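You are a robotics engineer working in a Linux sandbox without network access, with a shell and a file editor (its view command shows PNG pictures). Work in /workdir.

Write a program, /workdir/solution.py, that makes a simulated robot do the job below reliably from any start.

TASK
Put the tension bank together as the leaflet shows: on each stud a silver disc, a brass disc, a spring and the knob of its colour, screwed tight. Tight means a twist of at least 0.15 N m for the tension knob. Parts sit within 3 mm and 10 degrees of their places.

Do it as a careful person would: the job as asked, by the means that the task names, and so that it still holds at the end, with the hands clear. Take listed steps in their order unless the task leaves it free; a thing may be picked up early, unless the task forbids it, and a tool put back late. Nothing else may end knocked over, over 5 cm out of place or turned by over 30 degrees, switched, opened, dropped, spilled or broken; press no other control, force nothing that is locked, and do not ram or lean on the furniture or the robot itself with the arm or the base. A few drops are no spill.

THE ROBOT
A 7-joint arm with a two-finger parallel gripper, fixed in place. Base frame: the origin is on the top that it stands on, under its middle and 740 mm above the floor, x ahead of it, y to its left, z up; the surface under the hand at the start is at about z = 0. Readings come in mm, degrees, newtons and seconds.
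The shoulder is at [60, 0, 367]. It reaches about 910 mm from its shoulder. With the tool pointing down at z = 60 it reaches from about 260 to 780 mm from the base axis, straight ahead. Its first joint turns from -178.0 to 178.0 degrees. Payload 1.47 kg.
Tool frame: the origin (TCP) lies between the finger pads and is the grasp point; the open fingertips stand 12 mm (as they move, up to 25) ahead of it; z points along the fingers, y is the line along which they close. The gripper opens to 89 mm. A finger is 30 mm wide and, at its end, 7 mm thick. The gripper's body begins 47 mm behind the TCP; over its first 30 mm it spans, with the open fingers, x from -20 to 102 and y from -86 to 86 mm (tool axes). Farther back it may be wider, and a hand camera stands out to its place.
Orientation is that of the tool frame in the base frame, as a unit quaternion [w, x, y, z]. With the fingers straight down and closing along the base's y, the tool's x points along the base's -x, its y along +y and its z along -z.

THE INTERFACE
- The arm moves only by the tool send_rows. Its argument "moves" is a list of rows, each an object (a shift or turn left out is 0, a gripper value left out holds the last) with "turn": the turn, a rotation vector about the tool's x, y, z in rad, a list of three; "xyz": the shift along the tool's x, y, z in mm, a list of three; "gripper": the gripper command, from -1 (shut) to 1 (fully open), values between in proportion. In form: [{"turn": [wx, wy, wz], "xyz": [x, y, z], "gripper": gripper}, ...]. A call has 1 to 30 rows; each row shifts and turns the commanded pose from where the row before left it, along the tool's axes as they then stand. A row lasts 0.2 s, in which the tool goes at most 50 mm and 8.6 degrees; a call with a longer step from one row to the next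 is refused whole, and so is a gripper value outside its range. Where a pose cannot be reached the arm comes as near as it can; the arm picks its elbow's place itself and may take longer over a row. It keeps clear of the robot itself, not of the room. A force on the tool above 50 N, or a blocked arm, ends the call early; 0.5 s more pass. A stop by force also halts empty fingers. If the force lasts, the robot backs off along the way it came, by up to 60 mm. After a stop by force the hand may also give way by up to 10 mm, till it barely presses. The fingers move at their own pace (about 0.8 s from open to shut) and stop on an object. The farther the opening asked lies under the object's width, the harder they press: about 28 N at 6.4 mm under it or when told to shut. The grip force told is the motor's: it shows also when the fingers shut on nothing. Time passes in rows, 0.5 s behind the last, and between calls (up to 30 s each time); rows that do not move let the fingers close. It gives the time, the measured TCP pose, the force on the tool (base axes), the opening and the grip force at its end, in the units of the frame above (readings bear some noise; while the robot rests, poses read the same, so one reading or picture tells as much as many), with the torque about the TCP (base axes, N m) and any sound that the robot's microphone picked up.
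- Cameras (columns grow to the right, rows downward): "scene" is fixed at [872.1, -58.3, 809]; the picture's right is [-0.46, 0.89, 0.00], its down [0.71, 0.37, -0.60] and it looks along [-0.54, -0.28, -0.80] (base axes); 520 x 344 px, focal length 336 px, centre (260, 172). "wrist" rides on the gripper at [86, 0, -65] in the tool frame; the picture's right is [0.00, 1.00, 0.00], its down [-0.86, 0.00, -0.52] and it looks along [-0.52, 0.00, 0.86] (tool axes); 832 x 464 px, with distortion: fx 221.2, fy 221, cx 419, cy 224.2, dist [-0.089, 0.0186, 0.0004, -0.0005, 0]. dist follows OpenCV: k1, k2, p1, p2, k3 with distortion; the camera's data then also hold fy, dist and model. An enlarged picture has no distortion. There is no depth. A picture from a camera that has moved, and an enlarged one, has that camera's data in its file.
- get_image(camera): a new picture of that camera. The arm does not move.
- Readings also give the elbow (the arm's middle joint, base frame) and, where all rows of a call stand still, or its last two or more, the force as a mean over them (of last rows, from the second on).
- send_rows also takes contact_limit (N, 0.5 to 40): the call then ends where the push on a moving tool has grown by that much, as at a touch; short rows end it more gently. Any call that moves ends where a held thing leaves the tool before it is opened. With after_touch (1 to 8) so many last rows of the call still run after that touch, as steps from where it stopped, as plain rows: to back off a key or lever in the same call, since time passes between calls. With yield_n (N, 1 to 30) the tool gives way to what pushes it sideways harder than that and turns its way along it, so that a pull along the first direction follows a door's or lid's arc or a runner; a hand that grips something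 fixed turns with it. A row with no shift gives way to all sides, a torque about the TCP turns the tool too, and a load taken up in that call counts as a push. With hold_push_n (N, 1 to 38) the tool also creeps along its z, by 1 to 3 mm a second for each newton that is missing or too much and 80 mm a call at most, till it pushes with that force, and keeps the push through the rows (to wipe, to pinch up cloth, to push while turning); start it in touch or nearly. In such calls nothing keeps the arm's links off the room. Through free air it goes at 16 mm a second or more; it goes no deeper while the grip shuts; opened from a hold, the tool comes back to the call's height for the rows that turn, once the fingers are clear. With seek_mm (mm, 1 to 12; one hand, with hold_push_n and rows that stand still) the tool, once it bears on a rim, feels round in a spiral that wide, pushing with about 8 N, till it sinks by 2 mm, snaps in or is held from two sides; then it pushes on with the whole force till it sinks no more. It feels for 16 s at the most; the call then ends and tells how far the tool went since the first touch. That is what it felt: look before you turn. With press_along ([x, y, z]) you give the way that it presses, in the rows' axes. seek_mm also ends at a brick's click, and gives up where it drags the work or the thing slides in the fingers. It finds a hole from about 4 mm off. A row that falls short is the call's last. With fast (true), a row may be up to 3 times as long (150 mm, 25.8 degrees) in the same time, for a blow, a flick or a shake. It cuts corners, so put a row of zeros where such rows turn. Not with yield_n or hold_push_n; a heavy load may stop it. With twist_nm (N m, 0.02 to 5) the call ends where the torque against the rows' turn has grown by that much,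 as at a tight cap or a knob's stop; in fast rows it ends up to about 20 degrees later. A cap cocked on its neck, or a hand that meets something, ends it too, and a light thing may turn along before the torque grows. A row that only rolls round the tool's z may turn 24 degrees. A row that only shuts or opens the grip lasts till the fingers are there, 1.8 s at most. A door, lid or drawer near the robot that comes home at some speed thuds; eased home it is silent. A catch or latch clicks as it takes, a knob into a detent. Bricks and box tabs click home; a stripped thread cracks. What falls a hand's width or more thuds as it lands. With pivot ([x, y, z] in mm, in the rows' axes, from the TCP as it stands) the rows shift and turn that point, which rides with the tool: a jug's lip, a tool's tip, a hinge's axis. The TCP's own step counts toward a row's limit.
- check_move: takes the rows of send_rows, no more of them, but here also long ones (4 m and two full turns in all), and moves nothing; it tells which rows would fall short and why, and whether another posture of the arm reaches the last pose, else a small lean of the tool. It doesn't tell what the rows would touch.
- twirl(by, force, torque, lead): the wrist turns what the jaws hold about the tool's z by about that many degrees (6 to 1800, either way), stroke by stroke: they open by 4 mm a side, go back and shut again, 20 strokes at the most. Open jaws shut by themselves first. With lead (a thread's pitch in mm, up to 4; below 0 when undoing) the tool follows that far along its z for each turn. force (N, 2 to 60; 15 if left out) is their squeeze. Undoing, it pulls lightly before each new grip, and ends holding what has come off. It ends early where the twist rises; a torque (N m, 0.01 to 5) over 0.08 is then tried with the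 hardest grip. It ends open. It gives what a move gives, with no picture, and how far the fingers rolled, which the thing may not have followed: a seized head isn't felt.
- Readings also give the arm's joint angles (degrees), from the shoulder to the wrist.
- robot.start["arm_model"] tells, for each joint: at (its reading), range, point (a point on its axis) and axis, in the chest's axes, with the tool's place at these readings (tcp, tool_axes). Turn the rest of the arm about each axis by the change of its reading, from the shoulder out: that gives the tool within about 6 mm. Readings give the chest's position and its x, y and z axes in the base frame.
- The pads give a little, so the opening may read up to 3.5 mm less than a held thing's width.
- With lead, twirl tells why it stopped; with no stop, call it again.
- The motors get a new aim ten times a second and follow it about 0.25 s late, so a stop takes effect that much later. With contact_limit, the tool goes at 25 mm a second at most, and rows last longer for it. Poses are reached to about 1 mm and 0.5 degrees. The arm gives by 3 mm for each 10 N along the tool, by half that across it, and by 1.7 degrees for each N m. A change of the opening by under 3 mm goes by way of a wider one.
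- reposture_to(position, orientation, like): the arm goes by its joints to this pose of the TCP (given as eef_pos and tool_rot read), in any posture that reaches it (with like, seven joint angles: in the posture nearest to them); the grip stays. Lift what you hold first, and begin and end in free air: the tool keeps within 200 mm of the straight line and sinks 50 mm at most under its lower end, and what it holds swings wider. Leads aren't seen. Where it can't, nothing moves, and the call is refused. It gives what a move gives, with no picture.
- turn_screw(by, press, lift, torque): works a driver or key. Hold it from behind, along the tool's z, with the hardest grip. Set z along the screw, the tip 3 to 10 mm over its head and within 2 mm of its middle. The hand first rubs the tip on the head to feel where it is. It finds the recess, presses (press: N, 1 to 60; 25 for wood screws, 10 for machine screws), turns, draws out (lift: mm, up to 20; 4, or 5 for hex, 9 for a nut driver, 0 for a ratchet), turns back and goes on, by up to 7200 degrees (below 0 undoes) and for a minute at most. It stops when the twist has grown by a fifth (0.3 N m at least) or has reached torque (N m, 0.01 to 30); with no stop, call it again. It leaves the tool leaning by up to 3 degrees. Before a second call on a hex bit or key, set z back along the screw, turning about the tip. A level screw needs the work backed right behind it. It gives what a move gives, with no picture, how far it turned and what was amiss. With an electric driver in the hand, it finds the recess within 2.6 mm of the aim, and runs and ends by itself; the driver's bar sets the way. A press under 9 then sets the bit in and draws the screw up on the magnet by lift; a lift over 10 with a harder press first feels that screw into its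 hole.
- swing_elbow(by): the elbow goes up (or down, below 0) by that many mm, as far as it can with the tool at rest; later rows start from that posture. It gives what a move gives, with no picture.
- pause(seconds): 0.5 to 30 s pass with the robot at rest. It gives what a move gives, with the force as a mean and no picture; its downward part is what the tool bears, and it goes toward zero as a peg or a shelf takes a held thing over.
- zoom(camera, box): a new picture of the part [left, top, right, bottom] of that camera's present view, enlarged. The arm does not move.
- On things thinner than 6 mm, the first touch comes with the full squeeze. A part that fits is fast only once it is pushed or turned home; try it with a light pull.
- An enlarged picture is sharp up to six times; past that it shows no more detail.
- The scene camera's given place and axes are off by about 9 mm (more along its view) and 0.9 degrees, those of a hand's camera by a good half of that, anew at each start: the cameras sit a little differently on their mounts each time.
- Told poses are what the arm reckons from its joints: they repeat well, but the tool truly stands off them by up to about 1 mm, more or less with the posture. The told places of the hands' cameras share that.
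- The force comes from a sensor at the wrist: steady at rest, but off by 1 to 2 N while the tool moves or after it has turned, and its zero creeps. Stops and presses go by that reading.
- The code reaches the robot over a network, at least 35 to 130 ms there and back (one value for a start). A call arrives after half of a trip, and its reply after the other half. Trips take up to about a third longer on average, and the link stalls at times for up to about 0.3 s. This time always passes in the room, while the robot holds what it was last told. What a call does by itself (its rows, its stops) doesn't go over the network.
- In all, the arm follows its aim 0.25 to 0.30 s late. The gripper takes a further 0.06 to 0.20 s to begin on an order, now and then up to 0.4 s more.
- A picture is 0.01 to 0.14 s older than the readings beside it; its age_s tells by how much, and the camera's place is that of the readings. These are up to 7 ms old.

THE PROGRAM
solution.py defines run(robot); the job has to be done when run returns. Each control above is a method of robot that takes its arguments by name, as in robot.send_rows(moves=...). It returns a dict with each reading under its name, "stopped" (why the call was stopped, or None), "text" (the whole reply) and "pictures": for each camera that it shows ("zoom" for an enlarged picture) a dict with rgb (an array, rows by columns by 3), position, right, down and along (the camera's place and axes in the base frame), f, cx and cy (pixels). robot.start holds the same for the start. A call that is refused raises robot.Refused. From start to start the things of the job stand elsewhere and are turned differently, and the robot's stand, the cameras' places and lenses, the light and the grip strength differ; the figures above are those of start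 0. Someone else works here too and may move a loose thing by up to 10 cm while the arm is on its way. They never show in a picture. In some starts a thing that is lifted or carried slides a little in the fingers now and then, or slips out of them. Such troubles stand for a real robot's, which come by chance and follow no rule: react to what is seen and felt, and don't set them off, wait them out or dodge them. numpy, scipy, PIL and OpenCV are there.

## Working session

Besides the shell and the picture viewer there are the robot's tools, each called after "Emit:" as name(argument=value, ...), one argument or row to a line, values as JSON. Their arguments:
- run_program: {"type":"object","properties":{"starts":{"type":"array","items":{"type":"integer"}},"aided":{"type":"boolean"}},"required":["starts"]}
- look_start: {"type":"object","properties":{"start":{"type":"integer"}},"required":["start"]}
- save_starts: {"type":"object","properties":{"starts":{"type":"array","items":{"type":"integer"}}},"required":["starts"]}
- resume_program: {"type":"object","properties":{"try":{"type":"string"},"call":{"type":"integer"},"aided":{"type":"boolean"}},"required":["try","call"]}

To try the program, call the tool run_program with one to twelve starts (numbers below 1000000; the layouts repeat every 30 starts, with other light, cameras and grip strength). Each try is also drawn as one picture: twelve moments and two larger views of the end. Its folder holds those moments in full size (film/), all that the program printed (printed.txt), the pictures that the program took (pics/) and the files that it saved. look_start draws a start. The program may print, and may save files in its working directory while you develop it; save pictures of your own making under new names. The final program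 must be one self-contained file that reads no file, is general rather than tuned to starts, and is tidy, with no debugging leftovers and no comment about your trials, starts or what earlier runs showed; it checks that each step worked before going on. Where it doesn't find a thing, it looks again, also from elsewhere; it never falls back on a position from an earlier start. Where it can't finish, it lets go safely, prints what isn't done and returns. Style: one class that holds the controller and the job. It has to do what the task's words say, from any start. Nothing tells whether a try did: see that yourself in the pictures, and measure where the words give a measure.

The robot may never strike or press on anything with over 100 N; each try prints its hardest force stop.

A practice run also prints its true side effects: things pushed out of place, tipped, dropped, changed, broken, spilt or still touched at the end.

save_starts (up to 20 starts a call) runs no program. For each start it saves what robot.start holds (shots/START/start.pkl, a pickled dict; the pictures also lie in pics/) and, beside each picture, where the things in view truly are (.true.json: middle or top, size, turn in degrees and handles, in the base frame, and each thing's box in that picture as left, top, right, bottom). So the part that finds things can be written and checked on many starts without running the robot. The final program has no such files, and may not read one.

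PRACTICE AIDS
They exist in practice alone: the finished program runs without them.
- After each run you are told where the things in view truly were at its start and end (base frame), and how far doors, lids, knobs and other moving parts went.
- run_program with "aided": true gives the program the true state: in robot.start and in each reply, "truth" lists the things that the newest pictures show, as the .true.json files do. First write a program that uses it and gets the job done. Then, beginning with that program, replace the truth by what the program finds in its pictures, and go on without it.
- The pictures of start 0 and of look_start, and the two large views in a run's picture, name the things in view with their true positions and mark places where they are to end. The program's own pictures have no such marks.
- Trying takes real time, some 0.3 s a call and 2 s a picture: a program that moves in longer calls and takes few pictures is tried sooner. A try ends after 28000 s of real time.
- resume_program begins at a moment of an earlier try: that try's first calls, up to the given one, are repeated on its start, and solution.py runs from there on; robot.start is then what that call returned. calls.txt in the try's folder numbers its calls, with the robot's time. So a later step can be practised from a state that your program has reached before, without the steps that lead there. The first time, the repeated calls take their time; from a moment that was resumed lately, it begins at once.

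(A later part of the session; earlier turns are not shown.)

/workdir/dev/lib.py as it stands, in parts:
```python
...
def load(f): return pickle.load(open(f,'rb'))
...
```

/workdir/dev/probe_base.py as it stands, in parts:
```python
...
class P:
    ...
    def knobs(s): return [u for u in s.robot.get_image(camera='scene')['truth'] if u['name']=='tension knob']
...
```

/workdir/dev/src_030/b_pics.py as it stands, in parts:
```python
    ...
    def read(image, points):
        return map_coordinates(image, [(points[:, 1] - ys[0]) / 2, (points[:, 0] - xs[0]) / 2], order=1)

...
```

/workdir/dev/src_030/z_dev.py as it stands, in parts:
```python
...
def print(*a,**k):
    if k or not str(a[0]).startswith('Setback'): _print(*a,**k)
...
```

View /workdir/dev/m.png

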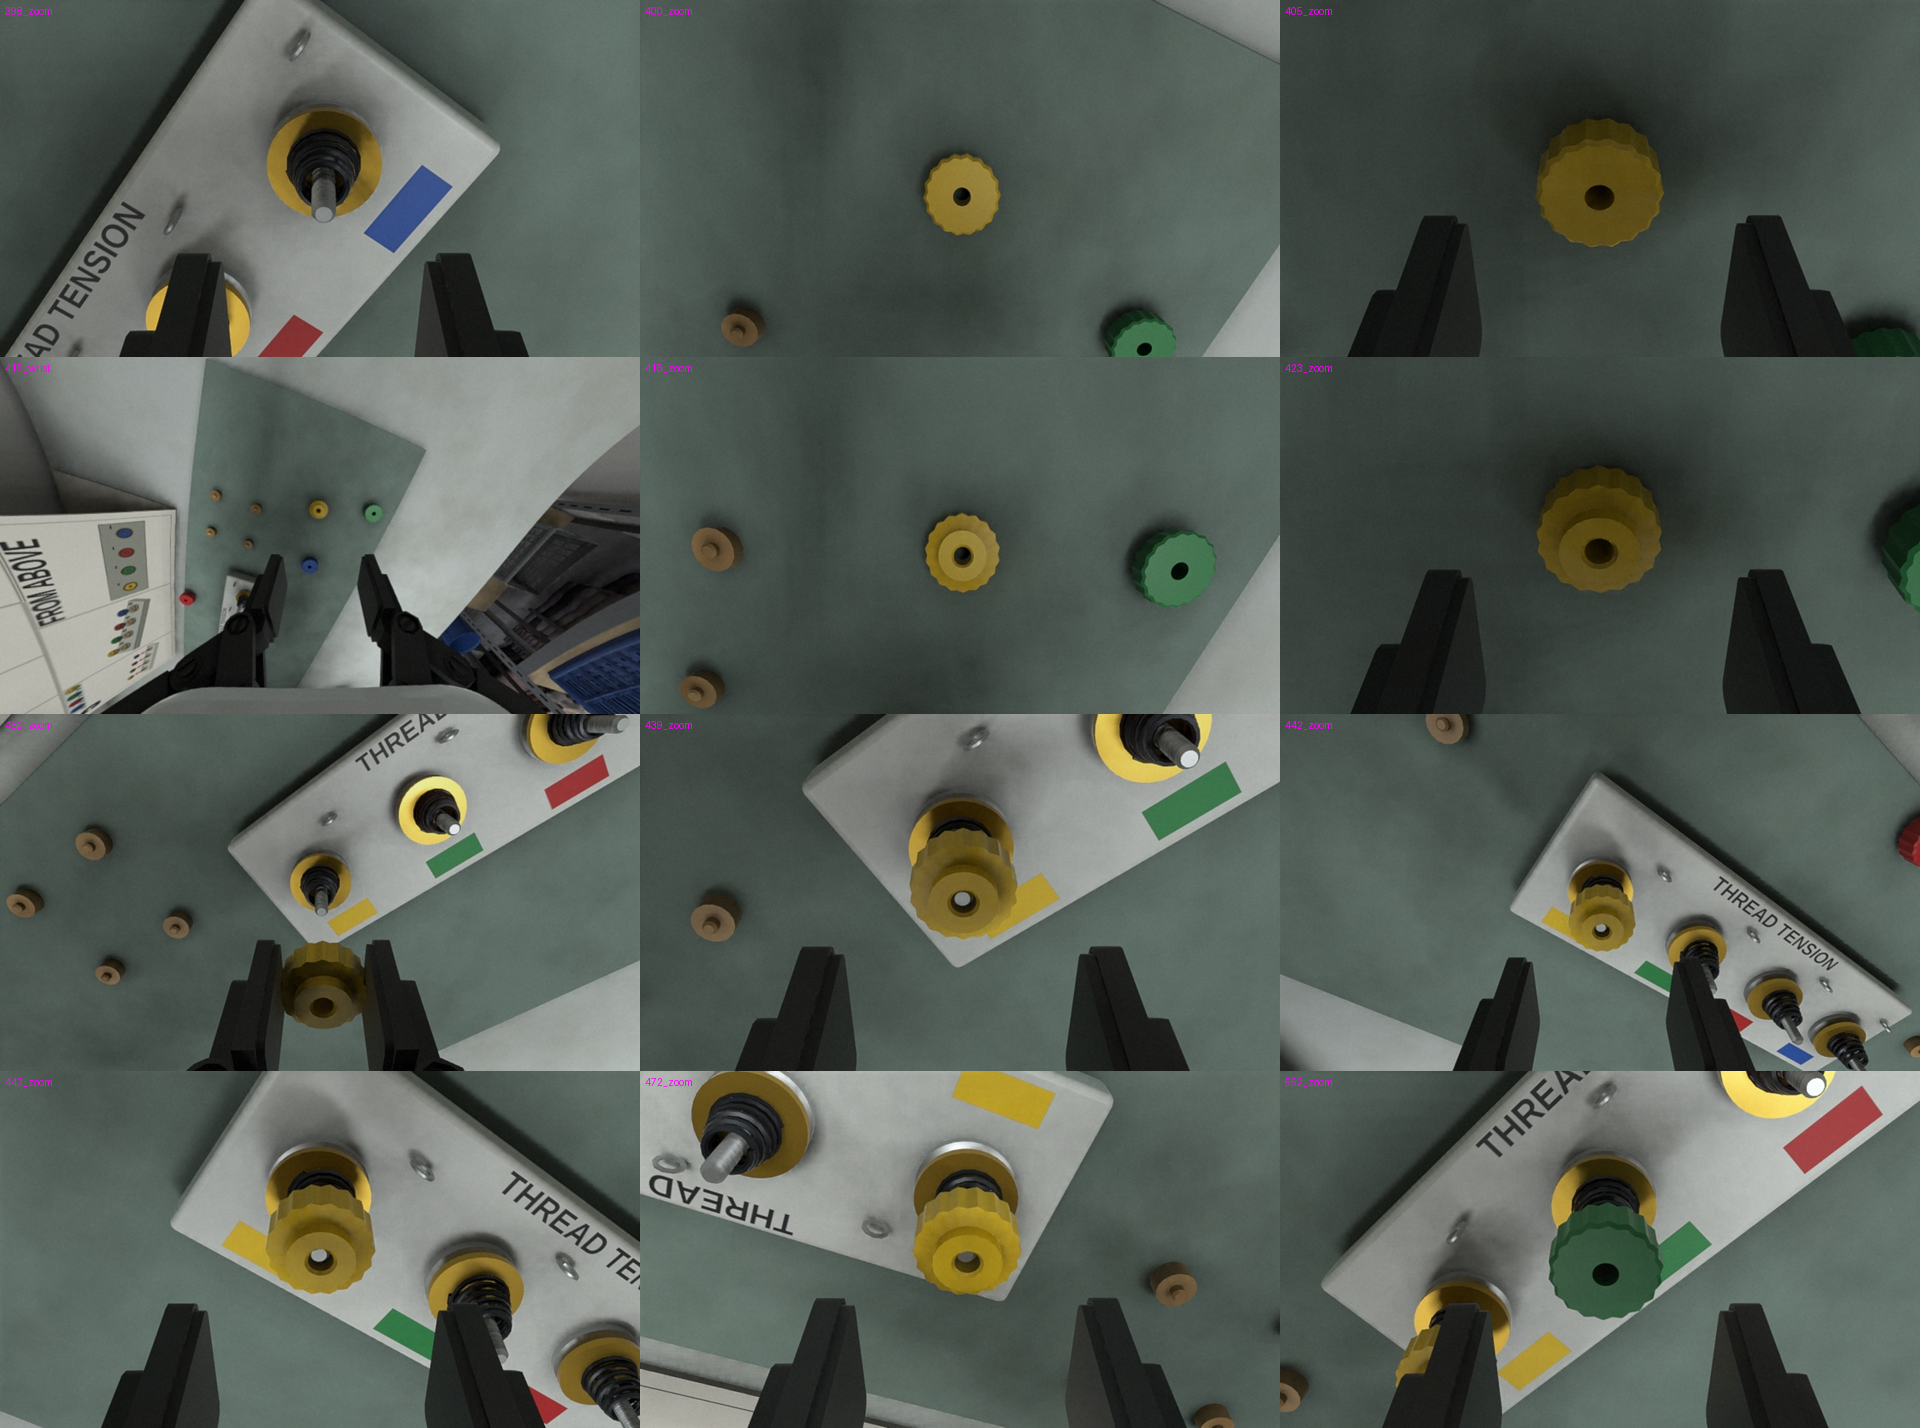

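```bash
cd /workdir; ls -la dev dev/src | head -150; cat dev/mk.sh dev/dl.py; cat dev/src/z_dev*
```

```text
dev:
total 47964
drwxr-xr-x 8 agent agent     4096 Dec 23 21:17 .
drwxr-xr-x 8 agent agent     4096 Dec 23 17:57 ..
-rw-r--r-- 1 agent agent     4842 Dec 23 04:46 ba.py
-rw-r--r-- 1 agent agent     3258 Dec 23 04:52 base.py
-rw-r--r-- 1 agent agent     1493 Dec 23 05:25 carve.py
-rw-r--r-- 1 agent agent     1712 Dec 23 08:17 dl.py
-rw-r--r-- 1 agent agent 34908841 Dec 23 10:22 dome.pkl
-rw-r--r-- 1 agent agent    85876 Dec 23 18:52 final_031.py
-rw-r--r-- 1 agent agent    86083 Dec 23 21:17 final_038.py
-rw-r--r-- 1 agent agent      847 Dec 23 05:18 hand.py
-rw-r--r-- 1 agent agent      415 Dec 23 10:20 lg.py
-rwxr-xr-x 1 agent agent      235 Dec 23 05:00 lg.sh
-rw-r--r-- 1 agent agent     2957 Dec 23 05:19 lib.py
-rw-r--r-- 1 agent agent  3306805 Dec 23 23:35 m.png
-rw-r--r-- 1 agent agent   970563 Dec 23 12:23 m0.png
-rw-r--r-- 1 agent agent   154690 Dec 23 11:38 m1.png
-rw-r--r-- 1 agent agent  1753735 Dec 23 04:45 m2.png
-rwxr-xr-x 1 agent agent      186 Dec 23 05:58 mk.sh
-rw-r--r-- 1 agent agent     1438 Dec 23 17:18 mkres.py
-rw-r--r-- 1 agent agent     1061 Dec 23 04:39 mont.py
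-rw-r--r-- 1 agent agent     1276 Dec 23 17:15 o0.txt
-rw-r--r-- 1 agent agent     1037 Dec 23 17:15 o1.txt
-rw-r--r-- 1 agent agent     1507 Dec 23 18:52 probe.py
-rw-r--r-- 1 agent agent     1783 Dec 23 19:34 probe2.py
-rw-r--r-- 1 agent agent     1664 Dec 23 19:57 probe_base.py
-rw-r--r-- 1 agent agent     1688 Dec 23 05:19 room.py
-rw-r--r-- 1 agent agent  2536151 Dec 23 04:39 scene0.png
-rw-r--r-- 1 agent agent  2409721 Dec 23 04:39 scene1.png
-rw-r--r-- 1 agent agent  2626767 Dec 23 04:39 scene2.png
-rw-r--r-- 1 agent agent     1110 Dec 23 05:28 shape.py
-rw-r--r-- 1 agent agent     1109 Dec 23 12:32 sm.py
drwxr-xr-x 2 agent agent     4096 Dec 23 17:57 src
drwxr-xr-x 2 agent agent     4096 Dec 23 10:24 src_017
drwxr-xr-x 2 agent agent     4096 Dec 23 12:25 src_018
drwxr-xr-x 2 agent agent     4096 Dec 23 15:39 src_020
drwxr-xr-x 2 agent agent     4096 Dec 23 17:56 src_030
drwxr-xr-x 2 agent agent     4096 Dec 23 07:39 src_v1
-rw-r--r-- 1 agent agent      171 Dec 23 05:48 sub.py
-rw-r--r-- 1 agent agent      439 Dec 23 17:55 t_a.py
-rw-r--r-- 1 agent agent      583 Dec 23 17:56 t_b.py
-rw-r--r-- 1 agent agent      634 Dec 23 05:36 t_bank.py
-rw-r--r-- 1 agent agent      710 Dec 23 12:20 t_cal.py
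-rw-r--r-- 1 agent agent     1098 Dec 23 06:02 t_col.py
-rw-r--r-- 1 agent agent     1163 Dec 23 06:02 t_col2.py
-rw-r--r-- 1 agent agent     2683 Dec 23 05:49 t_det.py
-rw-r--r-- 1 agent agent      894 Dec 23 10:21 t_dome.py
-rw-r--r-- 1 agent agent      547 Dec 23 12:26 t_drag.py
-rw-r--r-- 1 agent agent      323 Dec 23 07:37 t_draw.py
-rw-r--r-- 1 agent agent      723 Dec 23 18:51 t_end.py
-rw-r--r-- 1 agent agent      883 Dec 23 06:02 t_false.py
-rw-r--r-- 1 agent agent     2413 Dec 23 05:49 t_fit.py
-rw-r--r-- 1 agent agent     1159 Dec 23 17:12 t_hit.py
-rw-r--r-- 1 agent agent      855 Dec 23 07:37 t_hold.py
-rw-r--r-- 1 agent agent      989 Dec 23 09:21 t_hole.py
-rw-r--r-- 1 agent agent      726 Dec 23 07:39 t_ik.py
-rw-r--r-- 1 agent agent     1185 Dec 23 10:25 t_lab.py
-rw-r--r-- 1 agent agent     1178 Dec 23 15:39 t_lev.py
-rw-r--r-- 1 agent agent      553 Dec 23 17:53 t_lv2.py
-rw-r--r-- 1 agent agent     1552 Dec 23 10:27 t_notice.py
-rw-r--r-- 1 agent agent      681 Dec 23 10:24 t_odd.py
-rw-r--r-- 1 agent agent     1089 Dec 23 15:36 t_odd2.py
-rw-r--r-- 1 agent agent     1097 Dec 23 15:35 t_rej.py
-rw-r--r-- 1 agent agent     1317 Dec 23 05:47 t_shape.py
-rw-r--r-- 1 agent agent      868 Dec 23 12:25 t_share.py
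-rw-r--r-- 1 agent agent      526 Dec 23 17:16 t_show.py
-rw-r--r-- 1 agent agent      611 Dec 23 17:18 t_sil.py
-rw-r--r-- 1 agent agent     1036 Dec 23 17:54 t_sink.py
-rw-r--r-- 1 agent agent      874 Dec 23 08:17 t_sit.py
-rw-r--r-- 1 agent agent     1735 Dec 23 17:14 t_start.py
-rw-r--r-- 1 agent agent     1364 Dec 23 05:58 t_survey.py
-rw-r--r-- 1 agent agent      682 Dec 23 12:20 why.py

dev/src:
total 124
drwxr-xr-x 2 agent agent  4096 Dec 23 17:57 .
drwxr-xr-x 8 agent agent  4096 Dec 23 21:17 ..
-rw-r--r-- 1 agent agent 10280 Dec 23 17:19 a_geom.py
-rw-r--r-- 1 agent agent  5825 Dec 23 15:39 b_pics.py
-rw-r--r-- 1 agent agent  7175 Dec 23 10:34 c_fit.py
-rw-r--r-- 1 agent agent  6142 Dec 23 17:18 d_find.py
-rw-r--r-- 1 agent agent 20848 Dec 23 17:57 e_class.py
-rw-r--r-- 1 agent agent 35813 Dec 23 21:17 f_job.py
-rw-r--r-- 1 agent agent  2305 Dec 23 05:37 z_data.py
-rw-r--r-- 1 agent agent  6400 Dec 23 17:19 z_dev.py
-rw-r--r-- 1 agent agent  4930 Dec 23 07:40 z_exp.py
cd /workdir; cat dev/src/{a_geom,b_pics,c_fit,d_find,e_class,f_job}.py ${1:+dev/src/$1.py} > solution.py; python3 -c "import solution"; python3 -m pyflakes solution.py 2>/dev/null; date
import sys; sys.path.insert(0,'/workdir/dev')
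import lib, glob, pickle, time
from lib import montage
exec(''.join(open('/workdir/dev/src/%s.py'%n).read() for n in ('a_geom','b_pics','c_fit','d_find','e_class','f_job') if glob.glob('/workdir/dev/src/%s.py'%n)))
np.set_printoptions(precision=2,suppress=True,linewidth=200)
def ld(f):
    d=pickle.load(open(f,'rb')); v=Record(**d['view'])
    if v.rgb.ndim<3: v.rgb=cv2.imdecode(v.rgb,1); v.clear=np.unpackbits(v.clear,-1)[:,:v.rgb.shape[1]]
    v.rgb=v.rgb.astype(np.float32)/d['white']; v.clear=v.clear.astype(np.float32); d['view']=v; d['f']=f
    if 'bank' not in d: d['bank']=d['board']=Record(origin=d['origin'],yaw=d['yaw'])
    return Record(**d)
def ctl(d):
    s=int(d.f.split('start')[1].split('/')[0]); c=TensionBank(Record(start=lib.start(s%30))); c.bank,c.board,c.stacks=d.bank,d.board,d.stacks
    c.parts=[Record(**p) if isinstance(p,dict) else p for p in d.parts]; c.leaflet=Record(**d.leaflet) if isinstance(d.leaflet,dict) else d.leaflet
    c.held=d.held and Record(**d.held); c.pose=d.pose; c.reply=dict(c.reply,**{'joint angles':d.q,'gripper_width':d.width}); c.camera_origin,c.camera_axes=d.cam
    return c
def u8(rgb,g=.75): return np.ascontiguousarray((255*np.clip(rgb/255,0,1)**g).astype(np.uint8))
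def shown(v):
    im=u8(v.rgb); c=np.asarray(v.clear)>.5; e=cv2.morphologyEx(c.astype(np.uint8),cv2.MORPH_GRADIENT,disc(1))>0; im[e]=(255,0,0); return im
def draw(v,p,half=34,scale=3):
    pt=close_up(v,p.centre,p.kind,scale,half); im=u8(pt.rgb)
    pts,_,sh,_=outline(SHAPES[p.kind],p.centre[None],p.axis[None],v.origin)
    for x,y in project(pt,pts[0][sh[0]]): cv2.circle(im,(int(round(x)),int(round(y))),0,(255,0,0),1)
    return im


import pickle, time, traceback, sys
np.set_printoptions(precision=2,suppress=True,linewidth=200)
def log(*a):
    with open('log.txt','a') as f: print(*a,file=f)
def J(a,n=1): return '['+' '.join('%.*f'%(n,v) for v in np.ravel(a))+']'
def P(p): return '%s %s ax%s s%.2f'%(p.kind,J(p.centre),J(p.axis,2),p.score if hasattr(p,'score') else 0)
class Abort(Exception): pass
LIMIT=12; SKIP=True; CHAOS=0.2
_print=print
def print(*a,**k):
    if k or not str(a[0]).startswith('Setback'): _print(*a,**k)
FITS=[]
_fit=fit_part
def fit_part(*a,**k):
    r=_fit(*a,**k); FITS.append(r); del FITS[:-20]; return r
class Spy:
    def __init__(s,r): s.r=r; s.start=r.start; s.truth=None; s.Refused=r.Refused; s.n=0; s.tq=[]
    def __getattr__(s,n):
        def f(**k):
            s.n+=1; t0=time.time()
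            if s.n>2500: raise Abort()
            try: o=getattr(s.r,n)(**k)
            except Exception as e: log('REFUSED',n,str(e)[:300]); raise
            if o.get('pictures'): s.truth=o.get('truth')
            if n=='check_move':
                if 'every row' not in o['text']: log('  check',o['text'][:200])
            elif 'eef_pos' in o:
                s.tq.append(o['wrist_torque'][2])
                x=' | '.join(l for l in o['text'].split('\n') if not l.startswith(('t:','eef_pos','tool_rot','force:','wrist_torque','gripper_width','finger_force','joint angles','elbow:','chest','joints allow','mean force')))
                log('  #%d %s t%.0f r%.1f'%(s.n,n,o['t'],time.time()-t0),J(o['eef_pos']),'q',J(o['joint angles'],0),'w%.1f'%o['gripper_width'],'F',J(o['force']),x.split('; the commanded')[0][:260])
            return o
        return f
class Dev(TensionBank):
    n=0; bad=0
    def near(s,p):
        if not s.robot.truth: return ''
        u=min(s.robot.truth,key=lambda u:np.linalg.norm(np.array(u['centre'])-p)); return 'TRUE %s d%s tilt %s'%(u['name'],J(np.array(u['centre'])-p),u.get('tilt'))
    def look(s,centre=None,half=45.):
        v=super().look(centre,half); s.n+=1; tag=sys._getframe(1).f_code.co_name
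        d=dict(vars(v)); d['rgb']=np.clip(v.rgb*s.white+.5,0,255).astype(np.uint8); d['clear']=np.packbits(v.clear.astype(bool),-1)
        d['rgb']=cv2.imencode('.png',d['rgb'])[1]
        pickle.dump(dict(view=d,white=s.white,tag=tag,centre=centre,truth=s.robot.truth,board=s.board,bank=s.bank,pose=s.pose,q=s.reply['joint angles'],width=s.reply['gripper_width'],held=s.held and vars(s.held),stacks=s.stacks,parts=s.parts,leaflet=s.leaflet,call=s.robot.n,cam=(s.camera_origin,s.camera_axes)),open('v%03d.pkl'%s.n,'wb'))
        log(' pic',s.n,tag,J(s.pose,0))
        return v
    def calibrate(s): super().calibrate(); log('BANK',J(s.bank.origin),'%.2f'%s.bank.yaw,J(s.camera_origin),'grip')
    def measure_leaflet(s): super().measure_leaflet(); log('LEAF',J(s.leaflet.origin),J([s.leaflet.yaw,s.leaflet.lean,s.leaflet.width]))
    def survey(s):
        super().survey(); log('SURVEY',' '.join(sorted(p.kind for p in s.parts)))
        for p in s.parts: log('   ',P(p))
    def examine(s,p): v=super().examine(p); log('A',P(p),s.near(p.centre)); return v
    def approach(s,p): r=super().approach(p); log('GRASP',P(p),J(r[0]),s.opening,r[1],s.near(p.centre)); return r
    def mount(s,k,i): log('MOUNT',k,i); return super().mount(k,i)
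    def set_down(s): log('SETDOWN',P(s.held)); return super().set_down()
    def study_hold(s,v):
        b=P(s.held)
        try: super().study_hold(v)
        finally: log('HOLD',b,'->',P(s.held),J([f.score for f in FITS[-15:]],2),s.near(v.tool[0]+v.tool[1]@s.held.centre))
    def slide(s,sh,push,opening): log('SLIDING',J(sh),push,J(s.pose)); super().slide(sh,push,opening)
    def draw_back(s): p=s.pose.copy(); super().draw_back(); log('BACK %.0f'%np.linalg.norm((p-s.pose)[:3]))
    def raise_elbow(s,o): log('ELBOW'); super().raise_elbow(o)
    def attempt(s,step,*a,**k):
        r=super().attempt(step,*a,**k)
        if not r: print('GAVE UP',step.__name__,a[:2]); raise Abort()
        return r
    def drag(s,p): log('DRAG',P(p)); super().drag(p)
    def drags(s,p):
        for pose,sh in super().drags(p): log('SLIDE',J(pose),J(sh),'to',J(p.centre+sh)); yield pose,sh
    seen=None
    def search(s,k,w): log('SEARCH',k,J(w,0)); n=s.n; super().search(k,w); log('FOUND',s.n-n,' ; '.join(P(p) for p in s.loose(k)))
    def feel_stack(s,k,i): n=len(s.parts); super().feel_stack(k,i); log('FEEL',k,i,len(s.parts)-n)
    def thread_on(s,i):
        if s.seen is None: s.seen=set(); s.rng=np.random.default_rng(int(s.robot.start['pictures']['scene']['rgb'].sum())) if CHAOS else None
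        key=sum(map(len,s.stacks)); r=s.rng
        if CHAOS and key not in s.seen:
            s.seen.add(key); u=r.random()
            if u<CHAOS:
                s.rise(); g=s.pose.copy(); g[:2]+=r.uniform(.5,1.05)*(s.stud(i,0)-g[:3])[:2]+r.normal(0,12,2); g[3]=bearing(g); g[4]=np.clip(g[4]+r.uniform(-40,40),-30,45)
                if s.travel(g,s.held.width):
                    log('CHAOS drop',s.held.kind); s.set_opening(60); s.set_opening(0); s.bad-=1; raise Setback('chaos')
            elif u<CHAOS*1.0:
                h=s.held; j=(i+int(r.integers(1,4)))%4
                if not(s.stacks[j] and s.stacks[j][-1] in COLOURS) and super().thread_on(j):
                    log('CHAOS stud',h.kind,j); s.held=h; s.set_opening(0); s.bad-=1; raise Setback('chaos')
        return super().thread_on(i)
    def tighten(s,i):
        if not SKIP: super().tighten(i)
    def follow_bank(s,v,i,slack=1.2):
        b=s.stud(i,0); n=sorted(spot_labels(v,s.bank,slack)); r=super().follow_bank(v,i,slack); log('SHIFT',r,n,J(s.stud(i,0)-b,2),'total',J(s.bank.origin-s.board.origin),'%.2f'%(s.bank.yaw-s.board.yaw)); return r
    def feel_for_hole(s,l): n=s.robot.n; r=super().feel_for_hole(l); log('HOLE',s.held.kind,(s.robot.n-n+1)//3,r if r is None else J(r[:2],2)); return r
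    def foot_on_stud(s,k,i): n=s.n; r=super().foot_on_stud(k,i); log('SITS',k,r and '%.1f'%(r-SHAPES[k].seat),'views',s.n-n,J([f.score for f in FITS[-2:]],2)); return r
    def felt_twist(s,p): n=len(s.robot.tq); r=super().felt_twist(p); log('TWIST %.2f'%r,J(s.robot.tq[n:],2),'grip %.0f'%0); return r
    def recover(s):
        log('SETBACK',traceback.format_exc().strip().split('\n')[-1]); s.bad+=1
        if s.bad>LIMIT: raise Abort()
        super().recover()
def run(robot):
    try: Dev(Spy(robot)).work()
    except Abort: print('ABORTED')
```

```bash
cd /workdir; for r in $(ls runs | cut -c1-3 | sort -u); do echo -n "$r:$(ls runs/${r}_*/v*.pkl 2>/dev/null | wc -l) "; done; echo; cat dev/lib.py; cat dev/t_dome.py dev/t_odd2.py; grep -h "^A \(yellow\|green\|red\|blue\)" runs/*/log.txt | awk '{print}' | grep -v "ax\[0.00 0.00 1.00\]" | grep -v "ax\[-0.00 -0.00 1.00\]" | tail -70; df -h /workdir | tail -1
```

```text
002:0 004:0 005:15 006:0 007:0 008:0 009:0 010:0 011:36 012:288 013:260 014:61 015:434 016:987 017:626 018:979 019:4 020:2165 027:14 028:1425 030:1206 031:0 032:0 033:0 034:0 035:0 036:0 037:0 038:0 
import numpy as np, cv2, pickle, json, glob
from scipy.spatial.transform import Rotation as Rot
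from scipy.optimize import least_squares
from PIL import Image
def Rof(r):
    w,x,y,z=r['tool_rot']; return Rot.from_quat([x,y,z,w]).as_matrix()
def camR(p):
    M=np.array([p['right'],p['down'],p['along']],float).T
    u,_,v=np.linalg.svd(M); return u@v
def projc(p,Pc):
    Pc=np.asarray(Pc,float)
    x=Pc[...,0]/Pc[...,2]; y=Pc[...,1]/Pc[...,2]
    if 'dist' in p:
        k1,k2,p1,p2,k3=p['dist']; r2=x*x+y*y; g=1+k1*r2+k2*r2*r2+k3*r2**3
        x,y=x*g+2*p1*x*y+p2*(r2+2*x*x), y*g+p1*(r2+2*y*y)+2*p2*x*y
    return np.stack([p['f']*x+p['cx'],p.get('fy',p['f'])*y+p['cy']],-1)
def proj(p,P,R=None,t=None):
    R=camR(p) if R is None else R; t=np.array(p['position']) if t is None else t
    return projc(p,(np.asarray(P,float)-t)@R)
def rayc(p,uv):
    uv=np.asarray(uv,float).reshape(-1,1,2)
    K=np.array([[p['f'],0,p['cx']],[0,p.get('fy',p['f']),p['cy']],[0,0,1]])
    n=cv2.undistortPointsIter(uv,K,np.array(p.get('dist',np.zeros(5)),float),None,None,(3,50,1e-9)).reshape(-1,2)
    return np.c_[n,np.ones(len(n))]
def onz(p,uv,z,R=None,t=None):
    R=camR(p) if R is None else R; t=np.array(p['position']) if t is None else t
    d=rayc(p,uv)@R.T
    return t+d*((z-t[2])/d[:,2])[:,None]
def load(f): return pickle.load(open(f,'rb'))
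def samp(img,uv):
    uv=np.asarray(uv,np.float32); sh=uv.shape[:-1]
    from scipy.ndimage import map_coordinates
    if img.ndim==2: return map_coordinates(img,[uv[...,1],uv[...,0]],order=1,mode='nearest')
    return np.stack([map_coordinates(img[...,c],[uv[...,1],uv[...,0]],order=1,mode='nearest') for c in range(img.shape[2])],-1)
def montage(ims,cols,out,scale=1):
    ims=[np.asarray(i) for i in ims]
    if scale!=1: ims=[cv2.resize(i,None,fx=scale,fy=scale,interpolation=cv2.INTER_AREA if scale<1 else cv2.INTER_CUBIC) for i in ims]
    h=max(i.shape[0] for i in ims); w=max(i.shape[1] for i in ims)
    W=np.zeros((h*((len(ims)+cols-1)//cols),w*cols,3),np.uint8)
    for k,i in enumerate(ims):
        if i.ndim==2: i=np.dstack([i]*3)
        W[(k//cols)*h:(k//cols)*h+i.shape[0],(k%cols)*w:(k%cols)*w+i.shape[1]]=i
    Image.fromarray(W).save(out)
def truth(s):
    T={}
    for c in ('scene','wrist'):
        for t in json.load(open(f'/workdir/shots/{s%30}/pics/000_{c}.true.json'))['things']:
            T[(t['name'],tuple(t['centre']))]=t
    return list(T.values())
def bankframe(s):
    T=truth(s)
    for t in T:
        if t['name']=='tension bank': return np.array([*t['centre'][:2],0]),Rot.from_euler('z',t['yaw'],degrees=True).as_matrix()
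    lo=np.mean([t['centre'] for t in T if 'lower' in t['name']],0); up=np.mean([t['centre'] for t in T if 'upper' in t['name']],0)
    a=np.round(np.degrees(np.arctan2(*(up-lo)[1::-1]))/45)*45; R=Rot.from_euler('z',a,degrees=True).as_matrix()
    o=(lo+up)/2-R@[0,52.5,0]; o[2]=0
    return o,R
def start(s): return load(f'/workdir/shots/{s}/start.pkl')
exec(open('dev/dl.py').read())
out=[]
for f in sorted(glob.glob('runs/01[567]*/v*.pkl')):
    d=pickle.load(open(f,'rb'))
    if d['tag'] not in ('examine','pick') or not d['truth']: continue
    c=d['centre']; u=min(d['truth'],key=lambda u:np.linalg.norm(np.array(u['centre'])-c))
    if 'disc' not in u['name'] or np.linalg.norm(np.array(u['centre'])-c)>8: continue
    d=ld(f); kind='silver' if 'lower' in u['name'] else 'brass'
    t=u.get('tilt') or 0
    if 8<t<172: continue
    ax=UP*(1 if t<90 else -1)
    p=fit_part([close_up(d.view,np.array(u['centre'],float)-.5*UP,kind)],kind,np.array(u['centre'],float)-.5*UP,ax,(1,1,0),0)
    g=level_grid(np.arange(-20,20.1,.5),np.arange(-20,20.1,.5),2.)+p.centre
    rgb,cl=resample(d.view,g)
    out.append((f,d.tag,kind,t,rgb,cl,p.centre,d.view.origin))
pickle.dump(out,open('dev/dome.pkl','wb')); print(len(out), sum(o[3]>90 for o in out))
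exec(open('dev/dl.py').read())
for s in (1030,1051):
    st=lib.start(s); C=TensionBank(Record(start=st))
    C.bank=C.board=spot_bank(view_of(st['pictures']['wrist'])) or spot_bank(view_of(st['pictures']['scene']))
    print(s,st['joint angles'],st['eef_pos'],st['elbow'],C.pose,bearing(C.pose),C.bank)
    goals=[]
    def travel(goal,op): goals.append(goal); return False
    C.travel=travel
    try: C.face(to_room(C.bank,LABELS.mean(0)),260)
    except Setback: pass
    g=goals[0]; q,ok=postures_for(C.arm,np.array([g,C.pose])); print(g,q,ok)
    qs=np.linspace(st['joint angles'],q[0],15)
    for x in qs:
        _,_,at,ax=arm_chain(C.arm,x[None]); print(at[0],'hand %.0f arm %.0f'%(C.hand_clearance(at,ax,89,89),C.arm_clearance(x[None])[0]))
import os
Q=np.array([lib.start(int(s))['joint angles'] for s in os.listdir('shots')]); P=np.array([lib.start(int(s))['eef_pos'] for s in os.listdir('shots')])
print(Q.min(0),Q.max(0)); print(np.sort(np.abs(Q[:,2]))[-12:]); print(P.min(0),P.max(0)); print(np.sort(Q[:,6])[[0,1,2,3,-4,-3,-2,-1]])
print(lib.start(0)['arm_model']['range'])
A red [592.5 135.4 10.8] ax[-0.06 -0.55 0.83] s0.66 TRUE tension knob d[0.5 -0.4 0.2] tilt 33
A red [706.6 486.6 14.0] ax[-0.07 1.00 -0.03] s0.66 TRUE tension knob d[0.4 0.4 -0.0] tilt 90
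A red [706.5 486.3 14.0] ax[-0.07 1.00 -0.02] s0.66 TRUE tension knob d[0.5 0.7 -0.0] tilt 90
A red [706.6 486.5 14.0] ax[-0.07 1.00 -0.02] s0.66 TRUE tension knob d[0.4 0.5 -0.0] tilt 90
A red [706.5 486.7 14.0] ax[-0.07 1.00 -0.03] s0.66 TRUE tension knob d[0.5 0.3 0.0] tilt 90
A red [706.6 486.4 14.0] ax[-0.07 1.00 -0.03] s0.66 TRUE tension knob d[0.4 0.6 -0.0] tilt 90
A red [706.6 486.6 14.0] ax[-0.07 1.00 -0.03] s0.66 TRUE tension knob d[0.4 0.4 -0.0] tilt 90
A red [706.5 486.4 14.0] ax[-0.06 1.00 -0.02] s0.66 TRUE tension knob d[0.5 0.6 0.0] tilt 90
A red [706.6 486.5 14.0] ax[-0.07 1.00 -0.02] s0.66 TRUE tension knob d[0.4 0.5 -0.0] tilt 90
A red [706.6 486.4 14.0] ax[-0.07 1.00 -0.03] s0.66 TRUE tension knob d[0.4 0.6 0.0] tilt 90
A red [706.6 486.6 14.0] ax[-0.07 1.00 -0.03] s0.66 TRUE tension knob d[0.4 0.4 0.0] tilt 90
A red [544.7 280.0 22.0] ax[0.55 -0.83 -0.09] s0.56 TRUE tension knob d[0.3 0.0 -0.0] tilt 90
A yellow [456.4 -308.3 43.3] ax[0.00 -0.99 -0.14] s0.45 TRUE upper tension disc d[-4.4 -26.7 -7.3] tilt 0
A yellow [457.8 -306.9 42.0] ax[0.01 -1.00 -0.05] s0.45 TRUE upper tension disc d[-5.8 -28.1 -6.0] tilt 0
A yellow [452.7 -302.0 42.0] ax[0.01 1.00 0.05] s0.45 TRUE upper tension disc d[-0.7 -33.0 -6.0] tilt 0
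A yellow [452.4 -301.9 42.0] ax[0.01 1.00 0.03] s0.45 TRUE upper tension disc d[-0.4 -33.1 -6.0] tilt 0
A yellow [455.2 -301.9 42.0] ax[0.00 1.00 0.02] s0.45 TRUE upper tension disc d[-3.2 -33.1 -6.0] tilt 0
A yellow [452.5 -301.9 42.0] ax[0.00 1.00 0.02] s0.45 TRUE upper tension disc d[-0.5 -33.1 -6.0] tilt 0
A yellow [452.9 -302.0 42.0] ax[0.01 1.00 0.02] s0.45 TRUE upper tension disc d[-0.9 -33.0 -6.0] tilt 0
A yellow [455.9 -307.9 42.0] ax[-0.03 -0.99 -0.17] s0.48 TRUE upper tension disc d[-3.9 -27.1 -6.0] tilt 0
A yellow [452.2 -307.2 42.0] ax[0.00 -0.99 -0.13] s0.48 TRUE upper tension disc d[-0.2 -27.8 -6.0] tilt 0
A yellow [455.0 -302.1 42.0] ax[-0.00 1.00 0.05] s0.48 TRUE upper tension disc d[-3.0 -32.9 -6.0] tilt 0
A yellow [452.2 -301.8 42.0] ax[0.00 1.00 0.02] s0.48 TRUE upper tension disc d[-0.2 -33.2 -6.0] tilt 0
A yellow [455.0 -306.9 42.0] ax[0.00 1.00 0.00] s0.48 TRUE upper tension disc d[-3.0 -28.1 -6.0] tilt 0
A yellow [452.4 -301.6 42.0] ax[0.01 1.00 0.02] s0.48 TRUE upper tension disc d[-0.4 -33.4 -6.0] tilt 0
A yellow [453.2 -301.6 42.0] ax[0.01 1.00 0.02] s0.48 TRUE upper tension disc d[-1.2 -33.4 -6.0] tilt 0
A yellow [580.3 340.0 22.0] ax[-1.00 -0.02 0.04] s0.46 TRUE upper tension disc d[-0.3 1.0 1.0] tilt 69
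A yellow [365.2 363.9 38.8] ax[-0.35 0.57 0.74] s0.69 TRUE tension knob d[-0.2 0.1 1.2] tilt 43
A blue [510.1 232.4 22.0] ax[-0.98 0.21 -0.06] s0.51 TRUE tension knob d[-1.1 -0.4 0.0] tilt 90
A green [370.7 -313.9 42.0] ax[0.12 0.99 -0.00] s0.55 TRUE tension knob d[0.3 -0.1 0.0] tilt 90
A green [370.7 -314.0 42.0] ax[0.12 0.99 0.00] s0.55 TRUE tension knob d[0.3 -0.0 0.0] tilt 90
A red [332.8 -361.3 38.8] ax[-0.38 -0.46 0.80] s0.70 TRUE tension knob d[1.2 -0.7 0.2] tilt 36
A green [413.9 281.2 22.0] ax[0.00 -1.00 0.00] s0.52 TRUE tension knob d[0.1 0.8 -0.0] tilt 90
A green [413.7 301.3 23.3] ax[-0.00 -0.95 -0.30] s0.48 TRUE lower tension disc d[-0.7 33.7 7.7] tilt 0
A green [414.3 303.1 21.6] ax[0.02 0.91 0.42] s0.48 TRUE lower tension disc d[-1.3 31.9 9.4] tilt 0
A green [413.5 301.7 23.3] ax[0.00 -0.95 -0.30] s0.48 TRUE lower tension disc d[-0.5 33.3 7.7] tilt 0
A green [413.9 303.0 21.6] ax[0.01 0.91 0.42] s0.48 TRUE lower tension disc d[-0.9 32.0 9.4] tilt 0
A green [413.6 301.7 23.3] ax[0.00 -0.95 -0.30] s0.48 TRUE lower tension disc d[-0.6 33.3 7.7] tilt 0
A green [413.9 301.3 23.3] ax[0.00 -0.95 -0.31] s0.63 TRUE lower tension disc d[-0.9 33.7 7.7] tilt 0
A green [413.9 301.7 23.3] ax[0.00 -0.95 -0.31] s0.63 TRUE lower tension disc d[-0.9 33.3 7.7] tilt 0
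A green [414.2 302.8 21.6] ax[0.02 0.91 0.42] s0.63 TRUE lower tension disc d[-1.2 32.2 9.4] tilt 0
A green [413.9 301.4 23.3] ax[-0.00 -0.95 -0.31] s0.63 TRUE lower tension disc d[-0.9 33.6 7.7] tilt 0
A green [413.8 301.6 23.3] ax[-0.00 -0.95 -0.31] s0.63 TRUE lower tension disc d[-0.8 33.4 7.7] tilt 0
A green [413.7 301.8 23.3] ax[0.00 -0.95 -0.32] s0.61 TRUE lower tension disc d[-0.7 33.2 7.7] tilt 0
A green [414.0 302.9 21.6] ax[0.02 0.91 0.42] s0.61 TRUE lower tension disc d[-1.0 32.1 9.4] tilt 0
A green [413.7 301.6 23.3] ax[0.00 -0.95 -0.30] s0.61 TRUE lower tension disc d[-0.7 33.4 7.7] tilt 0
A green [413.7 301.4 23.3] ax[-0.00 -0.95 -0.30] s0.61 TRUE lower tension disc d[-0.7 33.6 7.7] tilt 0
A green [414.3 302.4 21.6] ax[0.02 0.91 0.42] s0.61 TRUE lower tension disc d[-1.3 32.6 9.4] tilt 0
A green [487.8 481.7 13.4] ax[0.11 0.71 -0.69] s0.64 TRUE tension knob d[-0.8 0.3 2.6] tilt 130
A green [570.6 189.1 22.0] ax[-0.98 -0.20 0.02] s0.51 TRUE tension knob d[0.4 0.9 -0.0] tilt 90
A yellow [362.5 -346.4 41.6] ax[0.37 0.80 0.47] s0.51 TRUE upper tension disc d[1.5 -0.6 1.4] tilt 90
A green [167.6 265.1 22.0] ax[0.36 0.92 0.16] s0.52 TRUE tension knob d[0.4 1.9 -0.0] tilt 90
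A yellow [479.4 337.5 48.8] ax[-0.01 0.24 0.97] s0.49 TRUE upper tension disc d[-2.4 -2.5 -12.8] tilt 0
A red [705.9 485.8 14.0] ax[-0.06 1.00 -0.04] s0.67 TRUE tension knob d[1.1 1.2 0.0] tilt 90
A red [543.5 184.9 22.0] ax[-0.39 0.92 0.04] s0.63 TRUE tension knob d[1.5 0.1 -0.0] tilt 90
A yellow [629.0 185.5 22.0] ax[0.05 0.99 -0.10] s0.60 TRUE upper tension disc d[0.0 0.5 -0.0] tilt 60
A yellow [316.8 478.3 14.0] ax[-1.00 0.02 -0.01] s0.71 TRUE tension knob d[0.2 0.7 0.0] tilt 90
A yellow [570.6 245.8 22.0] ax[-0.38 0.92 -0.08] s0.65 TRUE tension knob d[-0.6 0.2 -0.0] tilt 90
A green [342.6 298.0 42.0] ax[-0.39 -0.92 -0.01] s0.46 TRUE tension knob d[-0.6 1.0 -0.0] tilt 93
A red [592.6 134.7 10.8] ax[-0.06 -0.54 0.84] s0.69 TRUE tension knob d[0.4 0.3 0.2] tilt 33
A yellow [514.4 -159.8 13.6] ax[-0.52 0.38 0.77] s0.63 TRUE tension knob d[-1.4 1.8 4.4] tilt 149
/dev/vda        252G   13G   69G  16% /
```

```bash
cd /workdir; cat > dev/t_kn.py <<'E'
exec(open('dev/dl.py').read())
out=[]
for f in sorted(glob.glob('runs/0[123]*/v*.pkl')):
    d=pickle.load(open(f,'rb'))
    if d['tag'] not in ('examine','pick') or not d['truth']: continue
    c=d['centre']; u=min(d['truth'],key=lambda u:np.linalg.norm(np.array(u['centre'])-c))
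    if 'knob' not in u['name'] or np.linalg.norm(np.array(u['centre'])-c)>10: continue
    out.append((f,d['tag'],u,c))
pickle.dump(out,open('dev/knobs.pkl','wb'))
print(len(out)); print(out[0])
for o in out:
    if (o[2].get('tilt') or 0)>8: print(o[0],o[1],o[2]['centre'],o[2]['tilt'])
E
python3 dev/t_kn.py | awk '{k=substr($1,1,18) $NF; if(k!=p) print; p=k}'
```

```text
735
('runs/013_start1/v141.pkl', 'examine', {'name': 'tension knob', 'centre': [590.0, 21.0, 16.0], 'size': [28.0, 28.0, 16.0], 'yaw': -83.0, 'tilt': 0, 'foot_top_z': [8.0, 24.0]}, array([593.04,  19.22,  16.  ]))
runs/016_start25/v072.pkl examine [593.0, 135.0, 11.0] 33
runs/016_start29/v072.pkl examine [707.0, 487.0, 14.0] 90
runs/017_start3/v129.pkl examine [545.0, 280.0, 22.0] 90
runs/018_start64/v140.pkl examine [319.0, -392.0, 18.0] 14
runs/020_start110/v127.pkl examine [365.0, 364.0, 40.0] 43
runs/020_start114/v156.pkl examine [509.0, 232.0, 22.0] 90
runs/020_start64/v115.pkl examine [371.0, -314.0, 42.0] 90
runs/020_start67/v109.pkl examine [334.0, -362.0, 39.0] 36
runs/020_start68/v199.pkl examine [414.0, 282.0, 22.0] 90
runs/028_start110/v083.pkl examine [487.0, 482.0, 16.0] 130
runs/028_start110/v090.pkl examine [571.0, 190.0, 22.0] 90
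runs/028_start132/v104.pkl examine [417.0, 332.0, 16.0] 180
runs/028_start68/v136.pkl examine [168.0, 267.0, 22.0] 90
runs/028_start89/v086.pkl examine [707.0, 487.0, 14.0] 90
runs/030_start1012/v083.pkl examine [611.0, -91.0, 16.0] 180
runs/030_start1015/v094.pkl examine [317.0, 479.0, 14.0] 90
runs/030_start1015/v110.pkl examine [342.0, 299.0, 42.0] 93
runs/030_start1015/v120.pkl examine [593.0, 135.0, 11.0] 33
runs/030_start1090/v083.pkl examine [513.0, -158.0, 18.0] 149
runs/030_start1090/v093.pkl examine [528.0, 268.0, 16.0] 180
```

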